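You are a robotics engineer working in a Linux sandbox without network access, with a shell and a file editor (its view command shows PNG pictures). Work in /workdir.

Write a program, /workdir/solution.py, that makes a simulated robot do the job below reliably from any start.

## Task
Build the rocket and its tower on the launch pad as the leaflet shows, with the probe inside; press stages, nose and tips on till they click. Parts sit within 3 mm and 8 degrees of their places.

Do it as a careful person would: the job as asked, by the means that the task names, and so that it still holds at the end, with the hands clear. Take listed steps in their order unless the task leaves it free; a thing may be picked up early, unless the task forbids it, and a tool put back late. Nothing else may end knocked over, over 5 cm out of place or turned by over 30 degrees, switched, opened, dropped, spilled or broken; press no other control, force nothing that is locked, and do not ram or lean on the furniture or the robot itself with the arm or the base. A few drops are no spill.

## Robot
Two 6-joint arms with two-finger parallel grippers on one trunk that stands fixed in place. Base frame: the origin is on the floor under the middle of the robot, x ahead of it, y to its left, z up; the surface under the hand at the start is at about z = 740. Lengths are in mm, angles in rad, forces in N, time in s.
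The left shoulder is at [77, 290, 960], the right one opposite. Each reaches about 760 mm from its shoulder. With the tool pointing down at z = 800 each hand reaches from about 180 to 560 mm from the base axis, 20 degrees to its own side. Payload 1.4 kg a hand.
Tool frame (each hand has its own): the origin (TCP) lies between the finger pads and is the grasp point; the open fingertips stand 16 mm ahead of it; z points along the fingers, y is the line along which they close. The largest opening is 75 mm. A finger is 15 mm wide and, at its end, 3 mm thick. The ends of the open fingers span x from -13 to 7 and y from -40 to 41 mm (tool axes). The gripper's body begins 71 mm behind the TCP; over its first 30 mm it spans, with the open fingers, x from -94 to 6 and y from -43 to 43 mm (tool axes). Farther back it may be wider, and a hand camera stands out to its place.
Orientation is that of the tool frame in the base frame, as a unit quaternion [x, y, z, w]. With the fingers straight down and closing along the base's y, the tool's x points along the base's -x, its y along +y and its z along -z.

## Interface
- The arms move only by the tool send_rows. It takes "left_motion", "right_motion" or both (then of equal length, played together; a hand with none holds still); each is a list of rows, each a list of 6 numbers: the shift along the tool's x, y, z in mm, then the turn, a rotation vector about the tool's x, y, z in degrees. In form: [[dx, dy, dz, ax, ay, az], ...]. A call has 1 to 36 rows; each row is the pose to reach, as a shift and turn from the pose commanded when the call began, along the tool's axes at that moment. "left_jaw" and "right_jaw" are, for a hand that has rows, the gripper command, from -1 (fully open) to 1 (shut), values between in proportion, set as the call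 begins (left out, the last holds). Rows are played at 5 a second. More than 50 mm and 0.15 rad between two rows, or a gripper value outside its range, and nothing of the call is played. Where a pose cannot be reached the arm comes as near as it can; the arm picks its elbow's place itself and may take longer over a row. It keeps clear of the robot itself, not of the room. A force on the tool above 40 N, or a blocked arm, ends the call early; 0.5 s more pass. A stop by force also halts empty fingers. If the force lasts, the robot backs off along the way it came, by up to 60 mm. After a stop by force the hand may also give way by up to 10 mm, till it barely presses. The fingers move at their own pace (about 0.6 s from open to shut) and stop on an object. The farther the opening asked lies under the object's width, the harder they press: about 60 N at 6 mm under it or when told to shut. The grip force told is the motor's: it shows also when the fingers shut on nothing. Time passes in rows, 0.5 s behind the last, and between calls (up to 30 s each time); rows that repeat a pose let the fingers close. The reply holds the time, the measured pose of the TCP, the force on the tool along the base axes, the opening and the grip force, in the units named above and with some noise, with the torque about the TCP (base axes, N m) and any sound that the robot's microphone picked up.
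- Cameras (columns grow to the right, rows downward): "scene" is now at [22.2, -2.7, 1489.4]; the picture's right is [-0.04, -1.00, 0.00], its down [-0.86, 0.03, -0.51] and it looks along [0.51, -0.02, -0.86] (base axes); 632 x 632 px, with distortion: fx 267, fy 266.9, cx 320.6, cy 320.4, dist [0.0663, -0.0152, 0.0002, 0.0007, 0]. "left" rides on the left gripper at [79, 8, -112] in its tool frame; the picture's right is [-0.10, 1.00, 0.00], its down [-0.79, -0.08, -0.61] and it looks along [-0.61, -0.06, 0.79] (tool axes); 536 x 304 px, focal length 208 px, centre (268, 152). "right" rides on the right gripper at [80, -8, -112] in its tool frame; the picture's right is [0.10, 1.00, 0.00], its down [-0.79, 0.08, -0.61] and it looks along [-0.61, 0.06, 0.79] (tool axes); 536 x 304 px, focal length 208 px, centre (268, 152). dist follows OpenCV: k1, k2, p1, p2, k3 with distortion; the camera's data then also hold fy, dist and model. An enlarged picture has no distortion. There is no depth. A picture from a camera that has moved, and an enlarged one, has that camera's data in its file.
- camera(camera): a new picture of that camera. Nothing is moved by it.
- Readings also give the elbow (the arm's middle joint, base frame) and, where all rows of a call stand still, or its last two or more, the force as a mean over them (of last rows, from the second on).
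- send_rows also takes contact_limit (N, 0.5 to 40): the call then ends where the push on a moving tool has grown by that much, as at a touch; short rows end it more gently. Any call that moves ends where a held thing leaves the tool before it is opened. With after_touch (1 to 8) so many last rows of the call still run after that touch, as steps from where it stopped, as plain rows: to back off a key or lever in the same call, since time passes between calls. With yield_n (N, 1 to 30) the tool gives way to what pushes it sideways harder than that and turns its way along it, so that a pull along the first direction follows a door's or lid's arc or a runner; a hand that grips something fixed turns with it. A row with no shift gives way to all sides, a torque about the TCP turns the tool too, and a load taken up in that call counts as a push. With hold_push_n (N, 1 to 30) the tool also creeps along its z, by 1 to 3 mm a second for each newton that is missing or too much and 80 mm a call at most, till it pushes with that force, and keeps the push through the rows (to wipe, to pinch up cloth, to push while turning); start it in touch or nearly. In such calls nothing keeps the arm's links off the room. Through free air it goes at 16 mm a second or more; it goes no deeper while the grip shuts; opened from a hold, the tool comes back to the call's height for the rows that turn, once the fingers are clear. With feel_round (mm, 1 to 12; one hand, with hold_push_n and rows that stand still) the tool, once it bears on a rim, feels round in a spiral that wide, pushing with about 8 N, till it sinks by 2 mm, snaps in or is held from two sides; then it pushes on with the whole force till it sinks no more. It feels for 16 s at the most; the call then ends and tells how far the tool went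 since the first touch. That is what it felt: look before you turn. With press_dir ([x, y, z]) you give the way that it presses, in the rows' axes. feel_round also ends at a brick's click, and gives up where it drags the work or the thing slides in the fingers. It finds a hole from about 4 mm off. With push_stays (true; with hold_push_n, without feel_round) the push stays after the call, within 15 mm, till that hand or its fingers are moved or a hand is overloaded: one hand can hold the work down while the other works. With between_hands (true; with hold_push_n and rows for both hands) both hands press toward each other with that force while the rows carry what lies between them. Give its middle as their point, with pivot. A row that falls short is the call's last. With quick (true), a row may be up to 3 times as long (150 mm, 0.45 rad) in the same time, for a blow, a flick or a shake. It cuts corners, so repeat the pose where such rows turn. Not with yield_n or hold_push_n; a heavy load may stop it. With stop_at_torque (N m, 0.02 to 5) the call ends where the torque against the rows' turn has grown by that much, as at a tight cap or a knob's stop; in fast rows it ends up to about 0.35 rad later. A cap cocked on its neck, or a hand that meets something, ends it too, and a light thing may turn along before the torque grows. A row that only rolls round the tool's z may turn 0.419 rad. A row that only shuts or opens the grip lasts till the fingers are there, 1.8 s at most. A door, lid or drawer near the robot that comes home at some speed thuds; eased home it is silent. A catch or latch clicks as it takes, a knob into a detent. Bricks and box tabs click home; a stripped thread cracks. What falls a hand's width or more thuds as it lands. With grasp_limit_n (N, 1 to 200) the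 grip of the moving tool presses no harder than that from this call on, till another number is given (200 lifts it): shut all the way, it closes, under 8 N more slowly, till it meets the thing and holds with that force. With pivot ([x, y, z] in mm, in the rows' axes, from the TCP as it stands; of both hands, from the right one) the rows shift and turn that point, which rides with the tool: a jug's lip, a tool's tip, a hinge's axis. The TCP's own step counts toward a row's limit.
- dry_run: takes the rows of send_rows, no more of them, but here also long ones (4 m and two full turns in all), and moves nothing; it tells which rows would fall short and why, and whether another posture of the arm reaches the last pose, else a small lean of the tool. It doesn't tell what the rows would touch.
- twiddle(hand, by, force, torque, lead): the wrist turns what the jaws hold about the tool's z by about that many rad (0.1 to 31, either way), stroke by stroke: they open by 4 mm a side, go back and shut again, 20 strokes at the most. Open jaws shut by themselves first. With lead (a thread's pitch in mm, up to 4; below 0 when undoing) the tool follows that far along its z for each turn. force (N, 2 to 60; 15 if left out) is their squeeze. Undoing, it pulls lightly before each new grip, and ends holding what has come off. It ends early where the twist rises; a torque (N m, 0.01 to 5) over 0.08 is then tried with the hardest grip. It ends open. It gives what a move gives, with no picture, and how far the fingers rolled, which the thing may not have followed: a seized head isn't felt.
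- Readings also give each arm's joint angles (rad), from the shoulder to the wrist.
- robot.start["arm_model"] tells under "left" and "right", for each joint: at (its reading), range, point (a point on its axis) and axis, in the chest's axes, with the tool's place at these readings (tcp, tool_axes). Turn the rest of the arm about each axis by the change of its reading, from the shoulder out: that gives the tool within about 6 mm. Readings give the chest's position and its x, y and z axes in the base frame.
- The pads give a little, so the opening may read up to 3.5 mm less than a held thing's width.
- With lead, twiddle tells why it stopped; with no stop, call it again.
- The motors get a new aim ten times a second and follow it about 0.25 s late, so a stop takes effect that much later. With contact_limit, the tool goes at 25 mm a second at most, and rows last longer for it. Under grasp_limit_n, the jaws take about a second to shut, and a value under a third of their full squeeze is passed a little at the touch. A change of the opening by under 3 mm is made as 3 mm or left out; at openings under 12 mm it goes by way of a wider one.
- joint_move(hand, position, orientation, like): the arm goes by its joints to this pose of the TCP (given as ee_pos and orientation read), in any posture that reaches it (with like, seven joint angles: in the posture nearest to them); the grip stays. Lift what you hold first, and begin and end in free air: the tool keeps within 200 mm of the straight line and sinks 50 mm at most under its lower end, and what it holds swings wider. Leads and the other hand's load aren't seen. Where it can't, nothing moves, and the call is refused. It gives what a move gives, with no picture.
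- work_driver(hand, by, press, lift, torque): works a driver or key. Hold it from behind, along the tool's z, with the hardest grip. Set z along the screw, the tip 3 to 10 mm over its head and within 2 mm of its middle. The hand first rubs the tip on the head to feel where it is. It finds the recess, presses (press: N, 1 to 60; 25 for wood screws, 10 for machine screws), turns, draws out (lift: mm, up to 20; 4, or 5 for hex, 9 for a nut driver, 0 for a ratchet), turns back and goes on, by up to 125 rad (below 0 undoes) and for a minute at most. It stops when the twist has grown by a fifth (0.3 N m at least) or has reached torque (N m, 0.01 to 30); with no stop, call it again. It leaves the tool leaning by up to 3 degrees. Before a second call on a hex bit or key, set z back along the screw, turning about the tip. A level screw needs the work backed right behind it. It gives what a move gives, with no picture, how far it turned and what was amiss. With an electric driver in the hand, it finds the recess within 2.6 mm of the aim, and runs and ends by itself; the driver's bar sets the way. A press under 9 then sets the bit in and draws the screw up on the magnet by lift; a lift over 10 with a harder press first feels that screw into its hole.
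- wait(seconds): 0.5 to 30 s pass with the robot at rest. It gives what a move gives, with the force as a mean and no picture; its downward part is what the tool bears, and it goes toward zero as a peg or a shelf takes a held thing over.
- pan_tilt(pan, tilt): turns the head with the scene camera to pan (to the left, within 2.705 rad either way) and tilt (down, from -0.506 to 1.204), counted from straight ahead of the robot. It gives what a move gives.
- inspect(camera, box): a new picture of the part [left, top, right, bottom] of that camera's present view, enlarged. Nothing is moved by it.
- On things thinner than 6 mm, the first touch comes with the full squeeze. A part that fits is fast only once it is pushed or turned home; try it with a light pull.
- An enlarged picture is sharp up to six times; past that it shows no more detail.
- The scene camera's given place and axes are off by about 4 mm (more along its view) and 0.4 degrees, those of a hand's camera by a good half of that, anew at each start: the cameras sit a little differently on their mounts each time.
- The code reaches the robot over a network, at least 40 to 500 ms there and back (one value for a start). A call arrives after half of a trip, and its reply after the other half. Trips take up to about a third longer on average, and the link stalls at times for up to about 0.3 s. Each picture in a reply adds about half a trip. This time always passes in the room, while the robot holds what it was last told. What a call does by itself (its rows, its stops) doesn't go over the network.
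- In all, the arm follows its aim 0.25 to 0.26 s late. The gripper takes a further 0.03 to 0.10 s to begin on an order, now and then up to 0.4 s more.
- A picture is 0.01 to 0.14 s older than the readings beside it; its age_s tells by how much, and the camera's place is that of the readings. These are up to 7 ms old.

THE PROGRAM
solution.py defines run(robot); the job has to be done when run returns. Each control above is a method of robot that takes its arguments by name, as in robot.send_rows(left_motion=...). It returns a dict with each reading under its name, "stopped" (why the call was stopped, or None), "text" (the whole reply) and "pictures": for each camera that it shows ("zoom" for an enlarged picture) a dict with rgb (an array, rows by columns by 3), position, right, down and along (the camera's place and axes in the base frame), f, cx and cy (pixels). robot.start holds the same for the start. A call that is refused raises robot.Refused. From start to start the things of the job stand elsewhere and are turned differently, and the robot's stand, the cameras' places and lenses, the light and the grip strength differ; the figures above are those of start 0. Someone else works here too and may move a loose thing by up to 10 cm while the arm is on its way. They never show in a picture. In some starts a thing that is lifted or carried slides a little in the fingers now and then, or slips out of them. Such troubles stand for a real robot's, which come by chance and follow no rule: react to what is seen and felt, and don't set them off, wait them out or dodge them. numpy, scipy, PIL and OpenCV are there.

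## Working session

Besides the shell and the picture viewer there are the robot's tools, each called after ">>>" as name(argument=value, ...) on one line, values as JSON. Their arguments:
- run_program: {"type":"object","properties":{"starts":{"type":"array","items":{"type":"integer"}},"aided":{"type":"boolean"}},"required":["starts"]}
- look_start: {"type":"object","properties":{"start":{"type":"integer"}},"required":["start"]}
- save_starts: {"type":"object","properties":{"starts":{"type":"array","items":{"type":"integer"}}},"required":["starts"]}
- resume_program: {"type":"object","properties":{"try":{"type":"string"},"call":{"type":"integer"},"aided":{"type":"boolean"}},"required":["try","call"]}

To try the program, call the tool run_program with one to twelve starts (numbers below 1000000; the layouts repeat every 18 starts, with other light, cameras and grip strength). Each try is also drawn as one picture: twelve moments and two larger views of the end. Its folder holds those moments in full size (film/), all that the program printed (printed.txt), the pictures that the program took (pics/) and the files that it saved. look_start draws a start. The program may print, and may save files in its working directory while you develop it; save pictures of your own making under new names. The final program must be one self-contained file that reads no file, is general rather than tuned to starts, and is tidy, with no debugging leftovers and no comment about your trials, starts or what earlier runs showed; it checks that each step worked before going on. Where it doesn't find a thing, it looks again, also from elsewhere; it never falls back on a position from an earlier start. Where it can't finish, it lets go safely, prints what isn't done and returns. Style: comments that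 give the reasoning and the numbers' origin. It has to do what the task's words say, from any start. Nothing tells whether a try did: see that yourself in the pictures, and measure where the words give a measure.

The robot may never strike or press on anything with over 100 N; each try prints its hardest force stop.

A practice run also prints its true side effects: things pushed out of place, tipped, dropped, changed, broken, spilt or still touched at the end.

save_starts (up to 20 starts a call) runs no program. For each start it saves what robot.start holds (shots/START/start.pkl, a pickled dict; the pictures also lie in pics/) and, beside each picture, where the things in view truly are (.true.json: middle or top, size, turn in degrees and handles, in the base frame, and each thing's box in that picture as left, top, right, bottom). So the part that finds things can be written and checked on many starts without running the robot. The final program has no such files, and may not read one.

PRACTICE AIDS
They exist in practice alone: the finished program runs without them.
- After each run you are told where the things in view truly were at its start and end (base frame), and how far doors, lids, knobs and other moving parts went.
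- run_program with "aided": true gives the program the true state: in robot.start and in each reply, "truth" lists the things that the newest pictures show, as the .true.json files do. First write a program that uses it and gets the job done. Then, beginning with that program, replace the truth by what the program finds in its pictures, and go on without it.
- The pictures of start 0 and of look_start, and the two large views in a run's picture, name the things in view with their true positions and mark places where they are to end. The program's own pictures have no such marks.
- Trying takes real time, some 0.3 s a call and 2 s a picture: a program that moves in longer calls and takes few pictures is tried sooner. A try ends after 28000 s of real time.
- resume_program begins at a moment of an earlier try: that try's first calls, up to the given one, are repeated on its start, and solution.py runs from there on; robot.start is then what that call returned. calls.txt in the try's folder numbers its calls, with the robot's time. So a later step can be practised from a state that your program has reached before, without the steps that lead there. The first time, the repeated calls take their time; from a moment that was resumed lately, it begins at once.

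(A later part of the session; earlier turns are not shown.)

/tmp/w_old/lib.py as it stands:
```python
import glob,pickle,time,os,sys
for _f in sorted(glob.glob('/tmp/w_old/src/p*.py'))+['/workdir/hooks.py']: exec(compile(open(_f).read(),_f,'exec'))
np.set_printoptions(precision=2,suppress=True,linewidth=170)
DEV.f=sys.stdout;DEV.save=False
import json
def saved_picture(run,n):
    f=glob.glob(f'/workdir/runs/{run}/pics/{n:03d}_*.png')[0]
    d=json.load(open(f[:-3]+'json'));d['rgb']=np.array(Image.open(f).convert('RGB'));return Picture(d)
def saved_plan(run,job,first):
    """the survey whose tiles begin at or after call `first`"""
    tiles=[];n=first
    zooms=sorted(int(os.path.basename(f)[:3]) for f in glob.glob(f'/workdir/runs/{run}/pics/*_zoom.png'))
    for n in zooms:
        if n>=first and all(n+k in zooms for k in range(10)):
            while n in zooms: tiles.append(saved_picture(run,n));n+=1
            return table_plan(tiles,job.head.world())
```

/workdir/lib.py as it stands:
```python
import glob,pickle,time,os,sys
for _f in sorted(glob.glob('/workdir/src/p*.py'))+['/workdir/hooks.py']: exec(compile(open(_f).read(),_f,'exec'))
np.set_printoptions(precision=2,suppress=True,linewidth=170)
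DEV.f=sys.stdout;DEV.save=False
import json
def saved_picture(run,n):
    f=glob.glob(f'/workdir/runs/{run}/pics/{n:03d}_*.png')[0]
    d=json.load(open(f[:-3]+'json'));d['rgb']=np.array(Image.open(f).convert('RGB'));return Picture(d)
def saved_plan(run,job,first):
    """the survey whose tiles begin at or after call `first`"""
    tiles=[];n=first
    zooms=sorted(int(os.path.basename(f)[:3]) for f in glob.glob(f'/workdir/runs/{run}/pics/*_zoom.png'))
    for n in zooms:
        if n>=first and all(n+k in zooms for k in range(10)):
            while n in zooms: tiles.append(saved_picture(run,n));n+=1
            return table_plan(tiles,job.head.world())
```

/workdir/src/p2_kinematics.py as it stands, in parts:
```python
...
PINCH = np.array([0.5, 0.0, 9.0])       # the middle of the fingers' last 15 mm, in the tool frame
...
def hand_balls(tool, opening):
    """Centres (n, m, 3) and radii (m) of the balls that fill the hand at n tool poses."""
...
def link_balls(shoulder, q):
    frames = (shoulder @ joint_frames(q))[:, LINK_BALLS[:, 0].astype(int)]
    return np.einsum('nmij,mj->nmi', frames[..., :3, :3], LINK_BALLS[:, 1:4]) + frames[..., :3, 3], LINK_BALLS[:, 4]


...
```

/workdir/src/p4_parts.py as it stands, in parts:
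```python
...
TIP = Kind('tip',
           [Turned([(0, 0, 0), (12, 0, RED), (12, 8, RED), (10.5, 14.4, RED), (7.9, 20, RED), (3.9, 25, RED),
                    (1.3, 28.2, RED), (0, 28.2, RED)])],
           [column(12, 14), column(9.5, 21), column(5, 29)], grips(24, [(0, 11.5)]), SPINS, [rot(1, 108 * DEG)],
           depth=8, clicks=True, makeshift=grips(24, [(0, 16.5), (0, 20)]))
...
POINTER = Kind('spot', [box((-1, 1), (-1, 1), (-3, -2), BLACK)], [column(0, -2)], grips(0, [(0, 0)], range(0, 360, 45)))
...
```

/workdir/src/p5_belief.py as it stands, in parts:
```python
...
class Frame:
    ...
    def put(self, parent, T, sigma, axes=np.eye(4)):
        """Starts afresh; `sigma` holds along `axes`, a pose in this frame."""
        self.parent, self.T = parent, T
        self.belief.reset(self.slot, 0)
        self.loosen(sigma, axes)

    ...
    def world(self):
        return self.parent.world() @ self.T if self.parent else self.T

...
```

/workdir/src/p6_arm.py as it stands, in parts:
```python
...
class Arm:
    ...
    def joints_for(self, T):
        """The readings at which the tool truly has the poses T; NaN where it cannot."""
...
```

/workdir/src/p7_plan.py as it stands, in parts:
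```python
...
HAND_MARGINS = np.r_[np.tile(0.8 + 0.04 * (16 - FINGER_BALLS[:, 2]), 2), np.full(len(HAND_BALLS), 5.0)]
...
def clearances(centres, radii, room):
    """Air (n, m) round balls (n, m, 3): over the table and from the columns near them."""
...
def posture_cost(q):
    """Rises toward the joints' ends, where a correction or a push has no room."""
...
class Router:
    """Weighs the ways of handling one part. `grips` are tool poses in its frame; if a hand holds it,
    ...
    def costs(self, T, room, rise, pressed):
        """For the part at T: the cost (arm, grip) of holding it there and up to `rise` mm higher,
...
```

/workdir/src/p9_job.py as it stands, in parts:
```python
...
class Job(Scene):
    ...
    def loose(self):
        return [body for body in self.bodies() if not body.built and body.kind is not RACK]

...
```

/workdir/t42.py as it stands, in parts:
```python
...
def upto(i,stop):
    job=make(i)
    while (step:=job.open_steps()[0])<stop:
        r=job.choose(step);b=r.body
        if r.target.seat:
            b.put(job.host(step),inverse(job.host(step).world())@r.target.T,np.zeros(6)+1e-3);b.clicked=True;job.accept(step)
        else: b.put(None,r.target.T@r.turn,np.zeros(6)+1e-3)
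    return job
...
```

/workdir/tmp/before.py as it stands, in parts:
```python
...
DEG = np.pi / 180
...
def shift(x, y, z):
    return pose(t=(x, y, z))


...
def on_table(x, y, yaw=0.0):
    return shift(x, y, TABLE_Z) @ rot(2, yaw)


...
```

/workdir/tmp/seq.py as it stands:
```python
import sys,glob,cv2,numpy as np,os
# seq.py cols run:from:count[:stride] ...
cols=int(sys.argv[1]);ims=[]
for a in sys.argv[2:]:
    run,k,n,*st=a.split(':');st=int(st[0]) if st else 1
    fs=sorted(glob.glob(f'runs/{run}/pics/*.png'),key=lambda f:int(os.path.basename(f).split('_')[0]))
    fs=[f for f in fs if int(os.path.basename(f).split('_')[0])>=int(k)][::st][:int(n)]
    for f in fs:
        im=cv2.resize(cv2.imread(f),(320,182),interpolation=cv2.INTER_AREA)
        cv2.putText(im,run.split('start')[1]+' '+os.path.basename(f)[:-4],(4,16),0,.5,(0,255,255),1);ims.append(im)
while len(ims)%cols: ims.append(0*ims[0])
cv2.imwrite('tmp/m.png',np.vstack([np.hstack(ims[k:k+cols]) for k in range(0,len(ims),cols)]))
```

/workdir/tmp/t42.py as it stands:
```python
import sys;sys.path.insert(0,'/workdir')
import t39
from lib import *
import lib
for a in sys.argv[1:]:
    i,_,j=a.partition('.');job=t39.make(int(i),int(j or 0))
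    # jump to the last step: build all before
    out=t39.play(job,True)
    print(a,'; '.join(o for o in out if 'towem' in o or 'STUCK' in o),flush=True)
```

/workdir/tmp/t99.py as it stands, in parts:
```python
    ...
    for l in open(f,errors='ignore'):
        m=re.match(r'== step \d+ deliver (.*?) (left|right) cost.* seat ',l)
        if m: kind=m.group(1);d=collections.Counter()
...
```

```bash
cd /workdir && cat > t43.py <<'P'
from t42 import *
job=upto(17,12)
tip=[b for b in job.loose() if b.kind is TIP][0]
tip.put(None,on_table(675,24,-20*DEG)@TIP.rests[1],np.zeros(6)+1e-3);tip.fallen=True
room=job.room(tip);router=Router(job.arms,POINTER)
print('pad',job.pad.world()[:3,3])
for z in (0,6,12):
  print('z',z,'  y:',*['%4d'%y for y in range(120,-81,-20)])
  for x in range(760,630,-15):
    row=[]
    for y in range(120,-81,-20):
        c=router.costs(shift(x,y,740+z),room,0,False)[0]
        row.append('%4.0f'%c.min() if np.isfinite(c.min()) else '   .')
    print('x %d   '%x,*row)
# finer orientation search
R=Rotation.random(60000,1).as_matrix();R=R[(R[:,2,2]<-.2)&(np.abs(R[:,2,1])<.8)]
for x,y in((675,50),(675,0),(700,24),(650,24),(675,24)):
    tools=np.tile(np.eye(4),(len(R),1,1));tools[:,:3,:3]=R;tools[:,:3,3]=(x,y,753);tools=tools@shift(*-PINCH)
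    for arm in job.arms:
        q=arm.joints_for(tools)
        with np.errstate(invalid='ignore'): c=posture_cost(q)
        ok=np.isfinite(c)
        ce,ra=hand_balls(tools[ok],0.);air=clearances(ce,ra+HAND_MARGINS,room).min(1)
        la=clearances(*link_balls(arm.base,q[ok]),room).min(1)-12
        k=np.minimum(air,la).argmax()
        print(x,y,arm.name,ok.sum(),'best air',air[k].round(1),la[k].round(),'cost',c[ok][k].round(1),'z',tools[ok][k][:3,2],'y',tools[ok][k][:3,1],(np.minimum(air,la)>0).sum())
P
python3 t43.py
```

```text
pad [563.53  33.32 740.01]
z 0   y:  120  100   80   60   40   20    0  -20  -40  -60  -80
x 760       .    .    .    .    .    .    .    .    .    .    .
x 745       .    .    .    .    .    .    .    .    .    .    .
x 730       .    .    .    .    .    .    .    .    .    .    .
x 715       .    .    .    .    .    .    .    .    .    .    6
x 700       5    .    .    .    .    .    .    .    .    .    4
x 685       3    .    .    .    .    .    .    .    .    4    3
x 670       .    .    .    .    .    .    .    .    5    3    2
x 655       .    .    .    .    .    .    .    .    4    2    1
x 640       .    .    .    .    .    .    .    .    .    1    1
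z 6   y:  120  100   80   60   40   20    0  -20  -40  -60  -80
x 760       .    .    .    .    .    .    .    .    .    .    .
x 745       .    .    .    .    .    .    .    .    .    .    .
x 730       .    .    .    .    .    .    .    .    .    .    .
x 715       .    .    .    .    .    .    .    .    .    .    5
x 700       4    .    .    6    .    .    .    .    .    5    3
x 685       3    .    .    .    .    .    .    .    .    3    2
x 670       .    .    .    .    .    .    .    .    4    2    1
x 655       .    .    .    .    .    .    .    4    2    1    1
x 640       .    .    .    .    .    .    .    .    .    1    1
z 12   y:  120  100   80   60   40   20    0  -20  -40  -60  -80
x 760       .    .    .    .    .    .    .    .    .    .    .
x 745       .    .    .    .    .    .    .    .    .    .    .
x 730       .    .    .    .    .    .    .    .    .    .    .
x 715       .    .    .    .    .    .    .    .    .    .    5
x 700       4    .    .    6    .    .    .    .    .    3    2
x 685       3    .    .    .    .    .    .    4    3    2    1
x 670       .    .    .    .    .    .    .    2    2    1    1
x 655       .    .    .    .    .    .    .    2    1    1    1
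x 640       .    3    .    .    .    .    .    5    2    1    1
675 50 left 1929 best air -3.2 -3.0 cost 3.6 z [ 0.43 -0.68 -0.59] y [ 0.78  0.61 -0.15] 0
675 50 right 875 best air -12.2 22.0 cost 7.0 z [ 0.63  0.55 -0.55] y [-0.4   0.83  0.38] 0
675 0 left 1452 best air -12.0 22.0 cost 3.0 z [ 0.67 -0.2  -0.71] y [-0.31  0.8  -0.51] 0
675 0 right 1412 best air 4.1 75.0 cost 3.9 z [ 0.52  0.5  -0.69] y [0.59 0.37 0.72] 14
700 24 left 1175 best air -3.4 17.0 cost 4.9 z [ 0.59 -0.24 -0.77] y [-0.8  -0.01 -0.6 ] 0
700 24 right 685 best air -8.0 37.0 cost 12.8 z [ 0.62  0.37 -0.69] y [ 0.74 -0.01  0.67] 0
650 24 left 2245 best air -11.9 -6.0 cost 4.4 z [ 0.41 -0.54 -0.74] y [-0.53  0.52 -0.67] 0
650 24 right 1692 best air -2.2 62.0 cost 1.1 z [ 0.44  0.63 -0.64] y [0.73 0.17 0.66] 0
675 24 left 1689 best air -8.0 30.0 cost 6.1 z [ 0.53 -0.53 -0.66] y [ 0.57  0.8  -0.19] 0
675 24 right 1172 best air -4.3 55.0 cost 10.8 z [ 0.48  0.52 -0.71] y [0.81 0.04 0.58] 0
```

```bash
cd /workdir && python3 tmp/seq.py 6 062_start143:20:42 && cp tmp/m.png tmp/a.png; python3 tmp/seq.py 6 062_start144:20:42 && cp tmp/m.png tmp/b.png; grep -v "send_rows$\|inspect$\|camera$\|wait$\|joint_move$" runs/062_start139/calls.txt runs/062_start144/calls.txt | head; cat runs/062_start139/printed.txt
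```

```text
runs/062_start139/calls.txt:4 18.7 s pan_tilt
runs/062_start144/calls.txt:3 10.1 s pan_tilt
Setback: the tail has slipped out
Setback: the tail is not in the hand
Setback: the booster has slipped out
Setback: the booster is not in the hand
The rocket and its tower are built.
```

View /workdir/tmp/a.png

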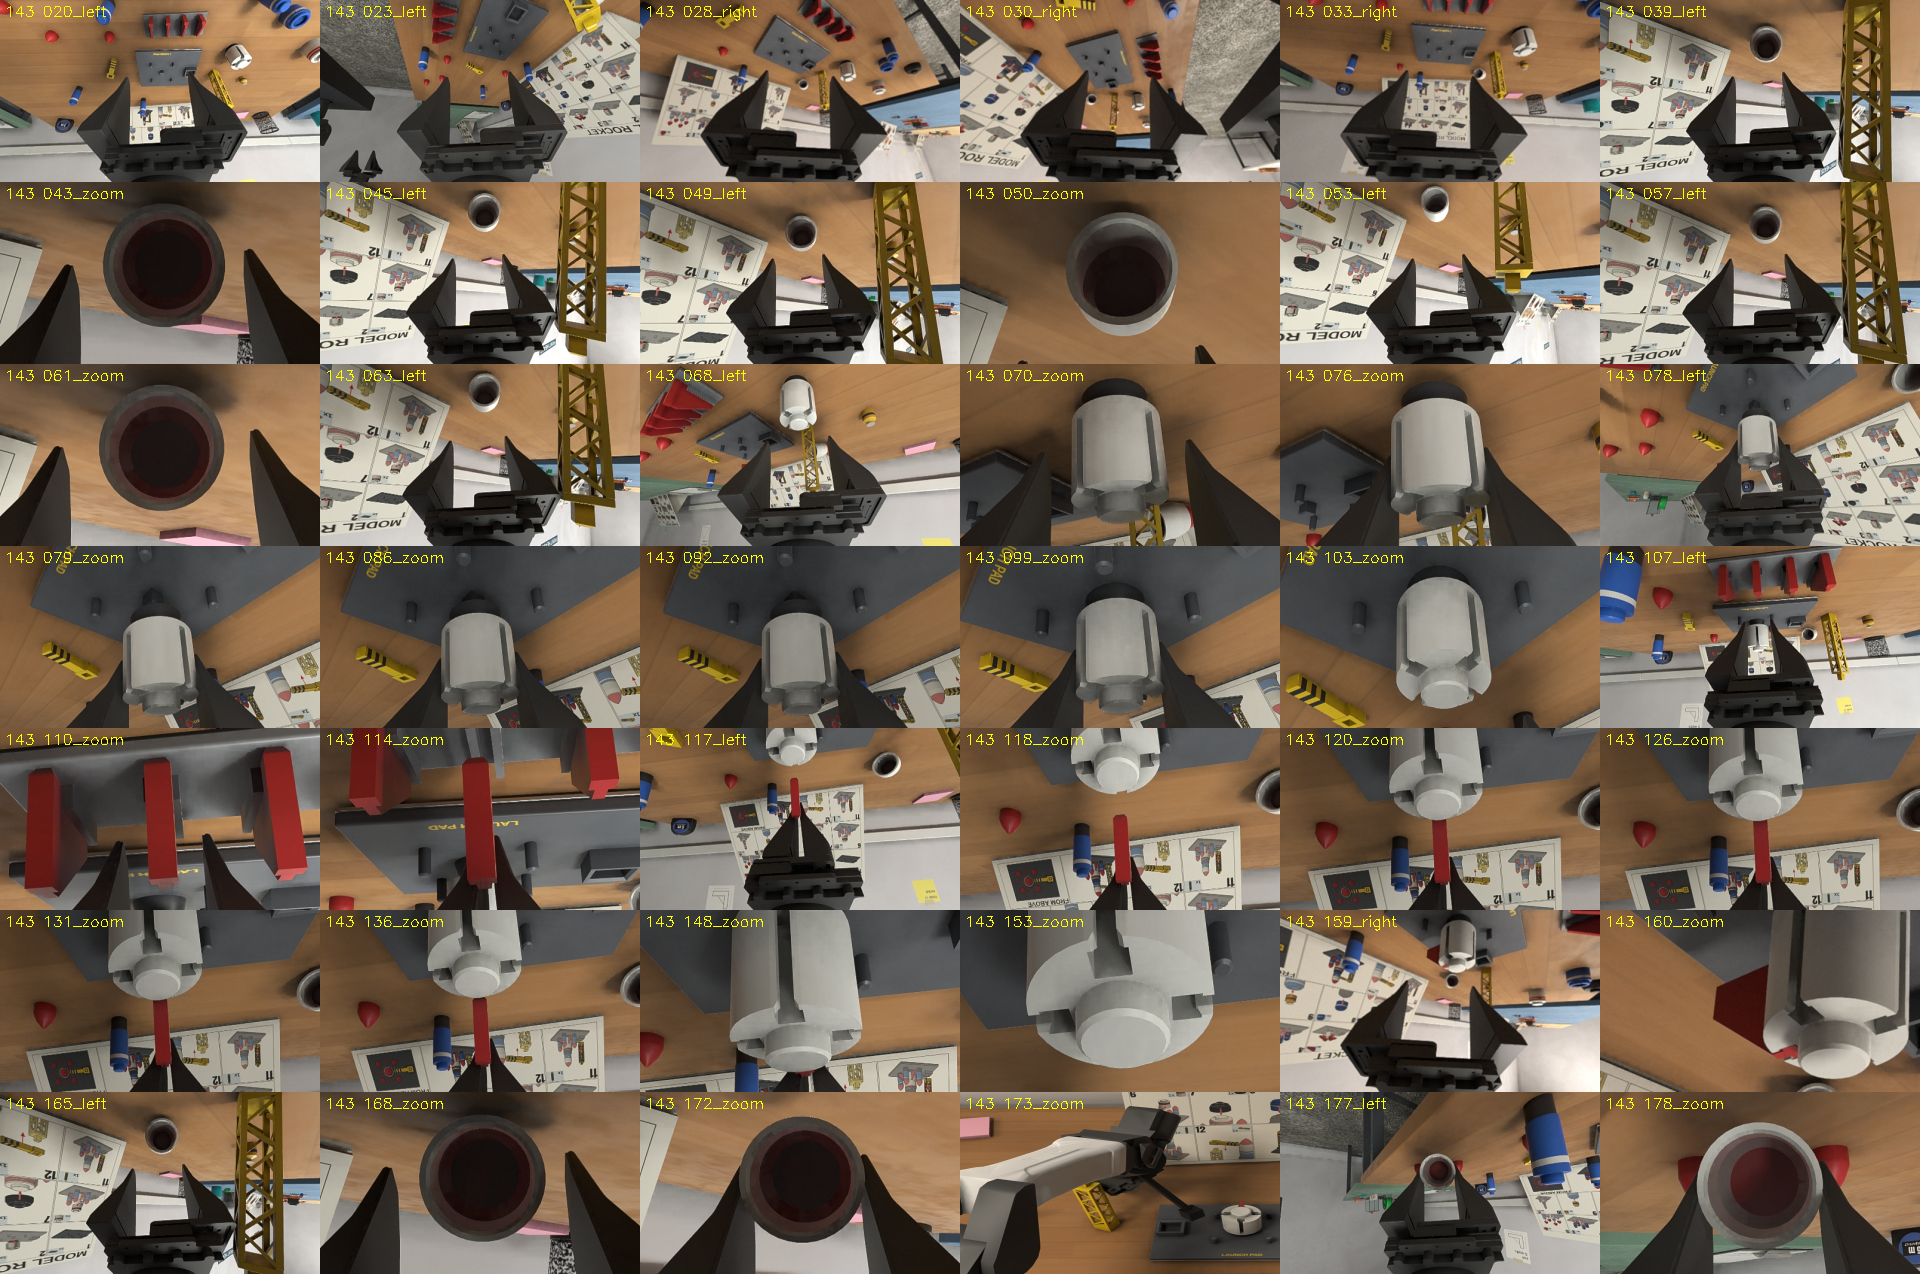

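View /workdir/tmp/b.png

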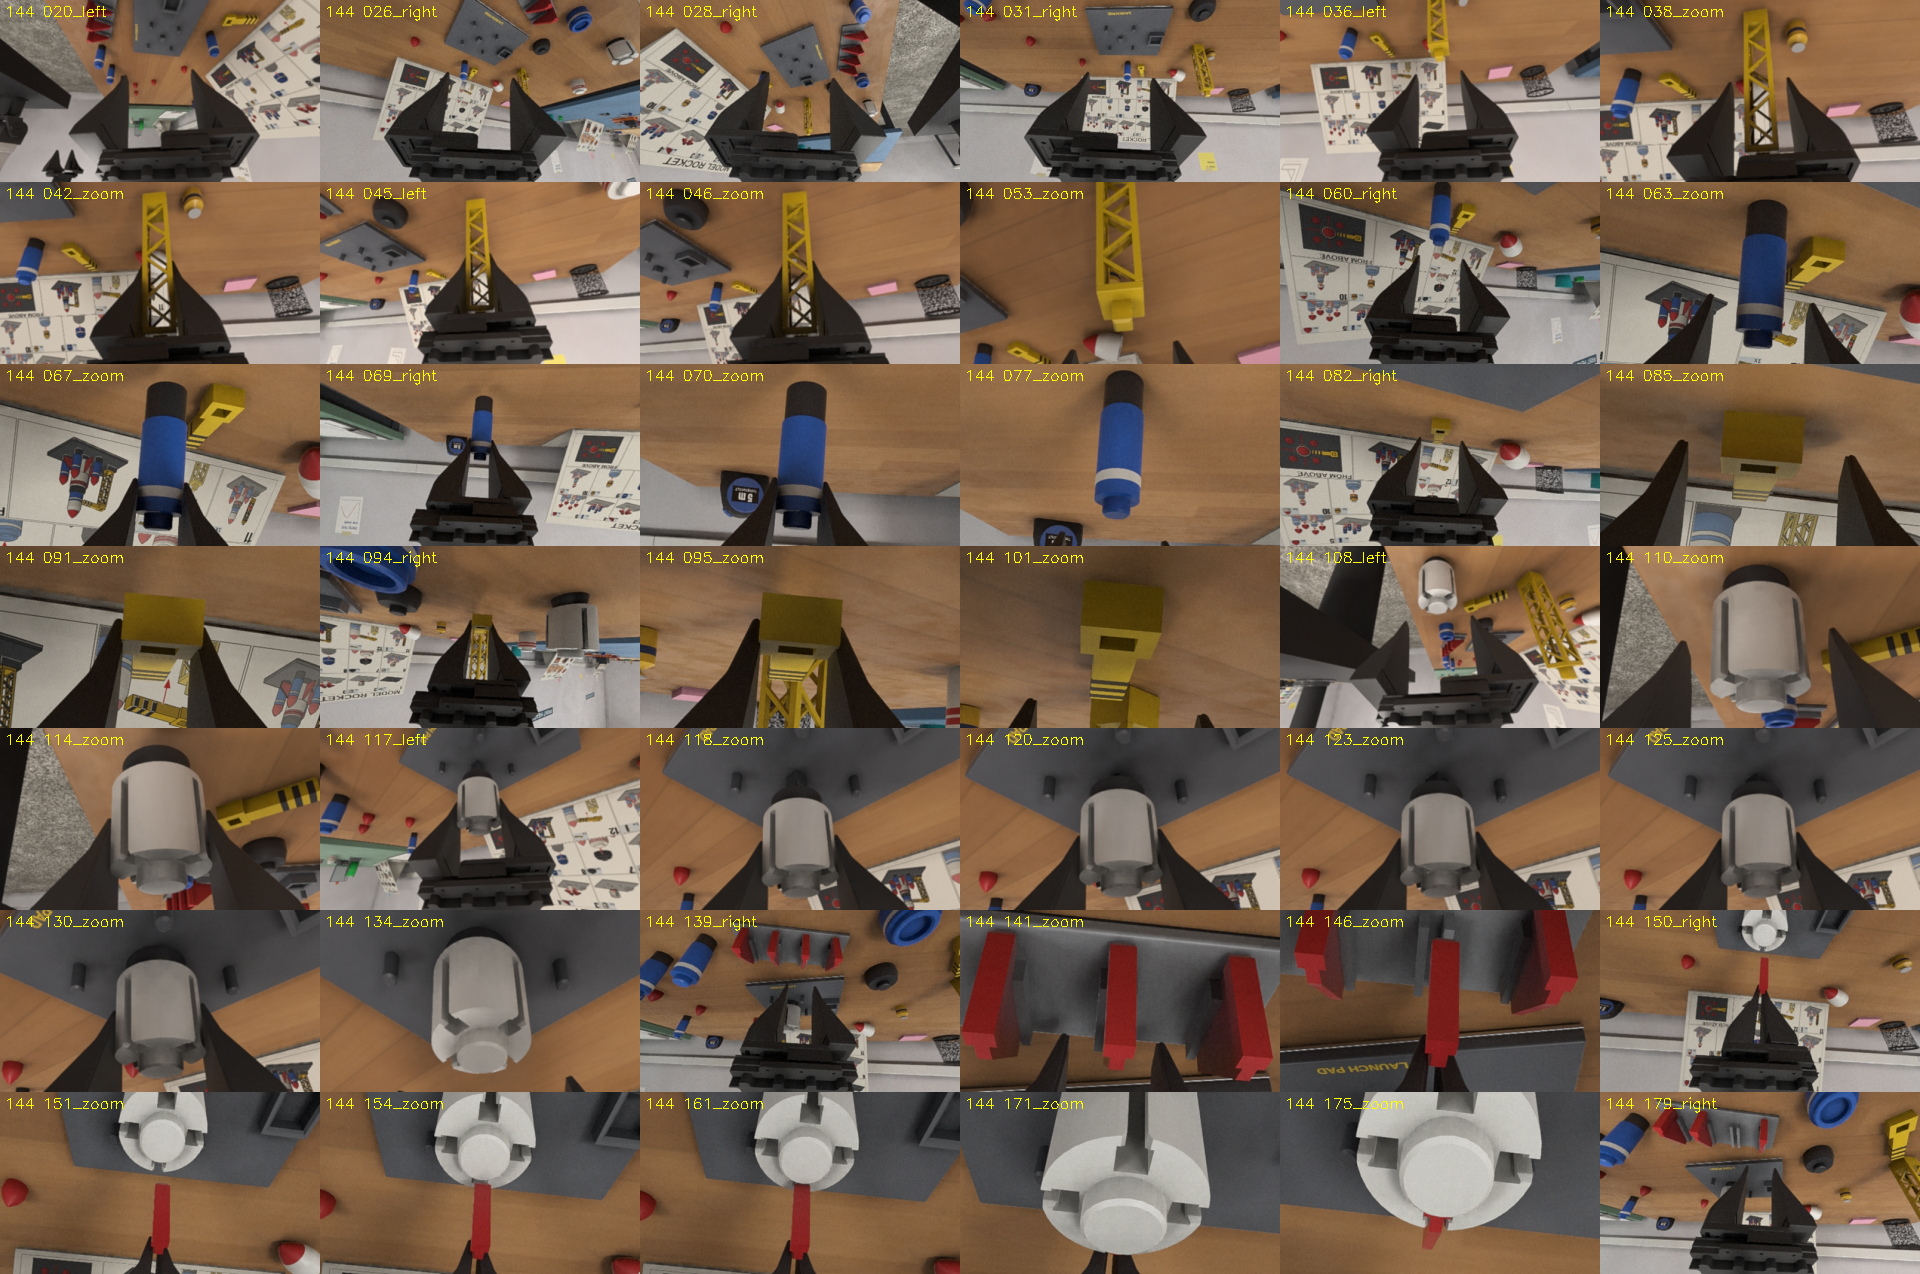

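```bash
cd /workdir && python3 tmp/seq.py 6 062_start144:711:48
```

```text
(no output)
```

View /workdir/tmp/m.png

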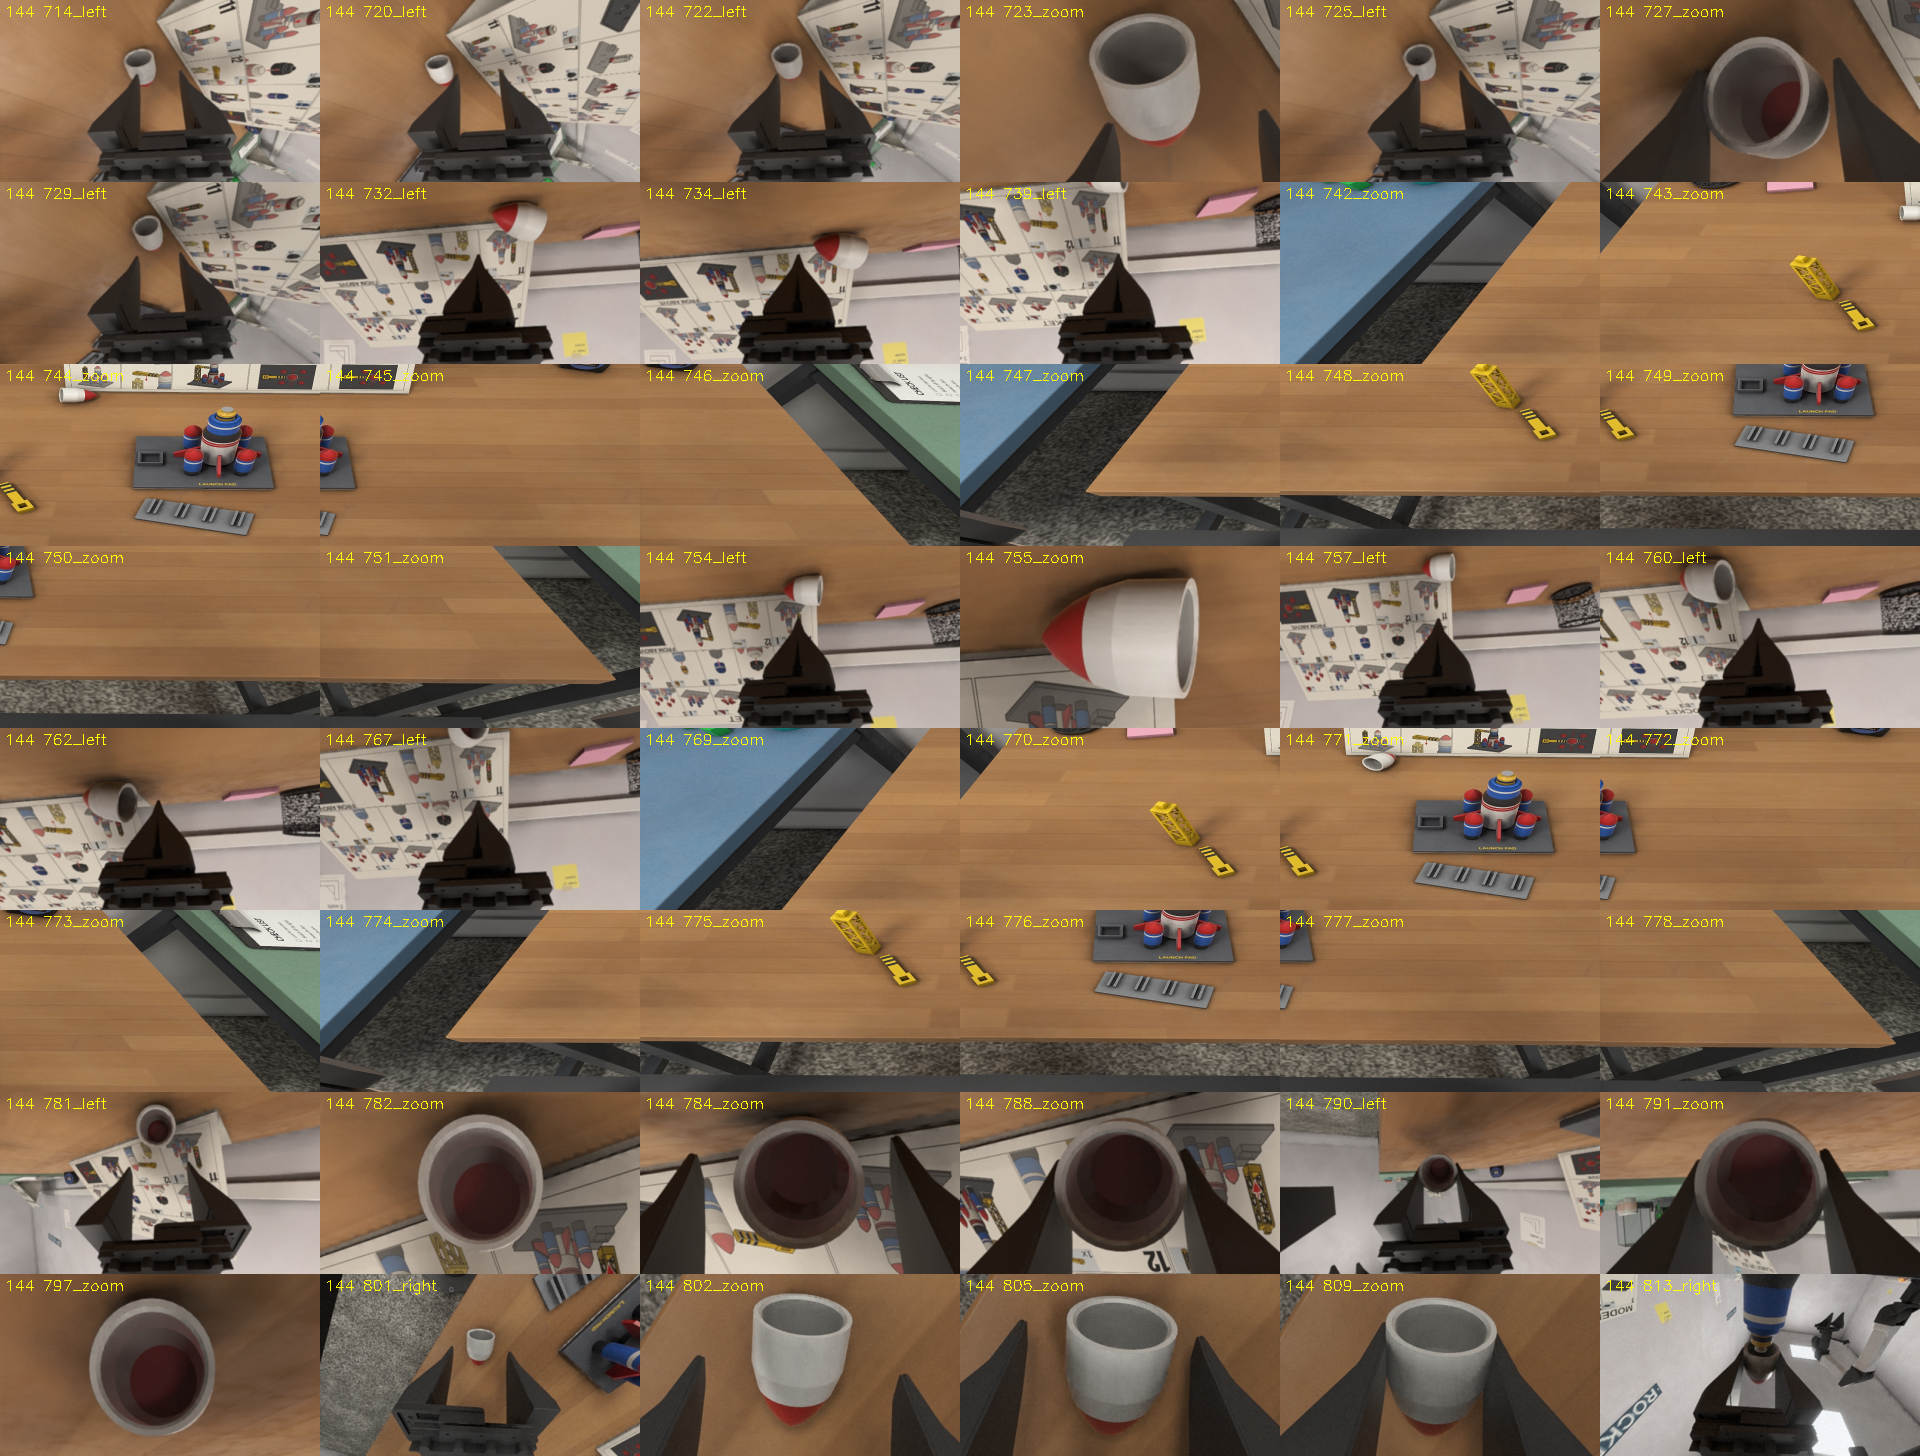

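```bash
cd /workdir && for d in runs/04[0-9]_* runs/060_* runs/062_*; do n=$(wc -l < $d/calls.txt); [ $n -gt 500 ] && grep -h "^Setback\|^Not done" $d/printed.txt | sed "s|^|$(basename $d) |"; done > tmp/sb.txt; cut -d' ' -f1 tmp/sb.txt | sort -u | wc -l; for d in runs/04[0-9]_* runs/060_* runs/062_*; do n=$(wc -l < $d/calls.txt); [ $n -gt 500 ] && echo $d; done | wc -l; cut -d' ' -f2- tmp/sb.txt | sed -E 's/(tail|fin|booster|tip|lower tank|upper tank|collar|probe|nose|tower arm|tower)\b/X/g; s/left|right/S/' | sort | uniq -c | sort -rn; grep "Not done" tmp/sb.txt | cut -c1-70; grep "did not get\|between the" tmp/sb.txt
```

```text
49
81
     62 Setback: the X is not where it was
     61 Setback: the X is not in the hand
     50 Setback: no way is found to fit the X
     36 Setback: DROP X
     25 Setback: the X has slipped out
     22 Setback: the X has slid in the fingers
     22 Setback: the S arm did not get where it was sent
     13 Setback: the X is not between the fingers
      5 Setback: the S arm was stopped on its way
      4 Setback: the X has been pushed aside
      3 Setback: the X is not where it was let go
      3 Setback: the X does not show in the hand
      3 Setback: the X does not come over its seat
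      3 Setback: no hand gets at the X
      3 Not done: X, X, X, X, X, X, X, X
      2 Setback: the X is not as it was S
      2 Setback: the X has been laid down unseen
      2 Setback: the X does not go in
      1 Not done: X, X, X, X, X, X
      1 Not done: X, X, X
      1 Not done: X
040_start78 Not done: tower arm
040_start84 Not done: tail, lower tank, collar, upper tank, probe, nos
040_start85 Not done: tail, lower tank, collar, upper tank, probe, nos
044_start92 Not done: nose, tower, tower arm
047_start119 Not done: collar, upper tank, probe, nose, tower, tower a
062_start143 Not done: tip, lower tank, collar, upper tank, probe, nos
040_start80 Setback: the tail is not between the fingers
040_start84 Setback: the left arm did not get where it was sent
040_start85 Setback: the left arm did not get where it was sent
040_start85 Setback: the left arm did not get where it was sent
044_start95 Setback: the tip is not between the fingers
044_start95 Setback: the tip is not between the fingers
045_start105 Setback: the right arm did not get where it was sent
045_start108 Setback: the nose is not between the fingers
046_start0 Setback: the left arm did not get where it was sent
046_start0 Setback: the left arm did not get where it was sent
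046_start0 Setback: the left arm did not get where it was sent
046_start0 Setback: the left arm did not get where it was sent
046_start0 Setback: the left arm did not get where it was sent
046_start0 Setback: the left arm did not get where it was sent
046_start0 Setback: the left arm did not get where it was sent
046_start0 Setback: the left arm did not get where it was sent
046_start0 Setback: the left arm did not get where it was sent
046_start0 Setback: the left arm did not get where it was sent
046_start0 Setback: the left arm did not get where it was sent
046_start0 Setback: the left arm did not get where it was sent
046_start0 Setback: the left arm did not get where it was sent
046_start0 Setback: the left arm did not get where it was sent
046_start0 Setback: the left arm did not get where it was sent
046_start0 Setback: the left arm did not get where it was sent
046_start0 Setback: the left arm did not get where it was sent
046_start6 Setback: the tip is not between the fingers
046_start7 Setback: the tip is not between the fingers
047_start113 Setback: the tower arm is not between the fingers
060_start124 Setback: the booster is not between the fingers
060_start125 Setback: the nose is not between the fingers
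060_start126 Setback: the nose is not between the fingers
062_start143 Setback: the nose is not between the fingers
062_start143 Setback: the nose is not between the fingers
062_start144 Setback: the left arm did not get where it was sent
062_start144 Setback: the nose is not between the fingers
```

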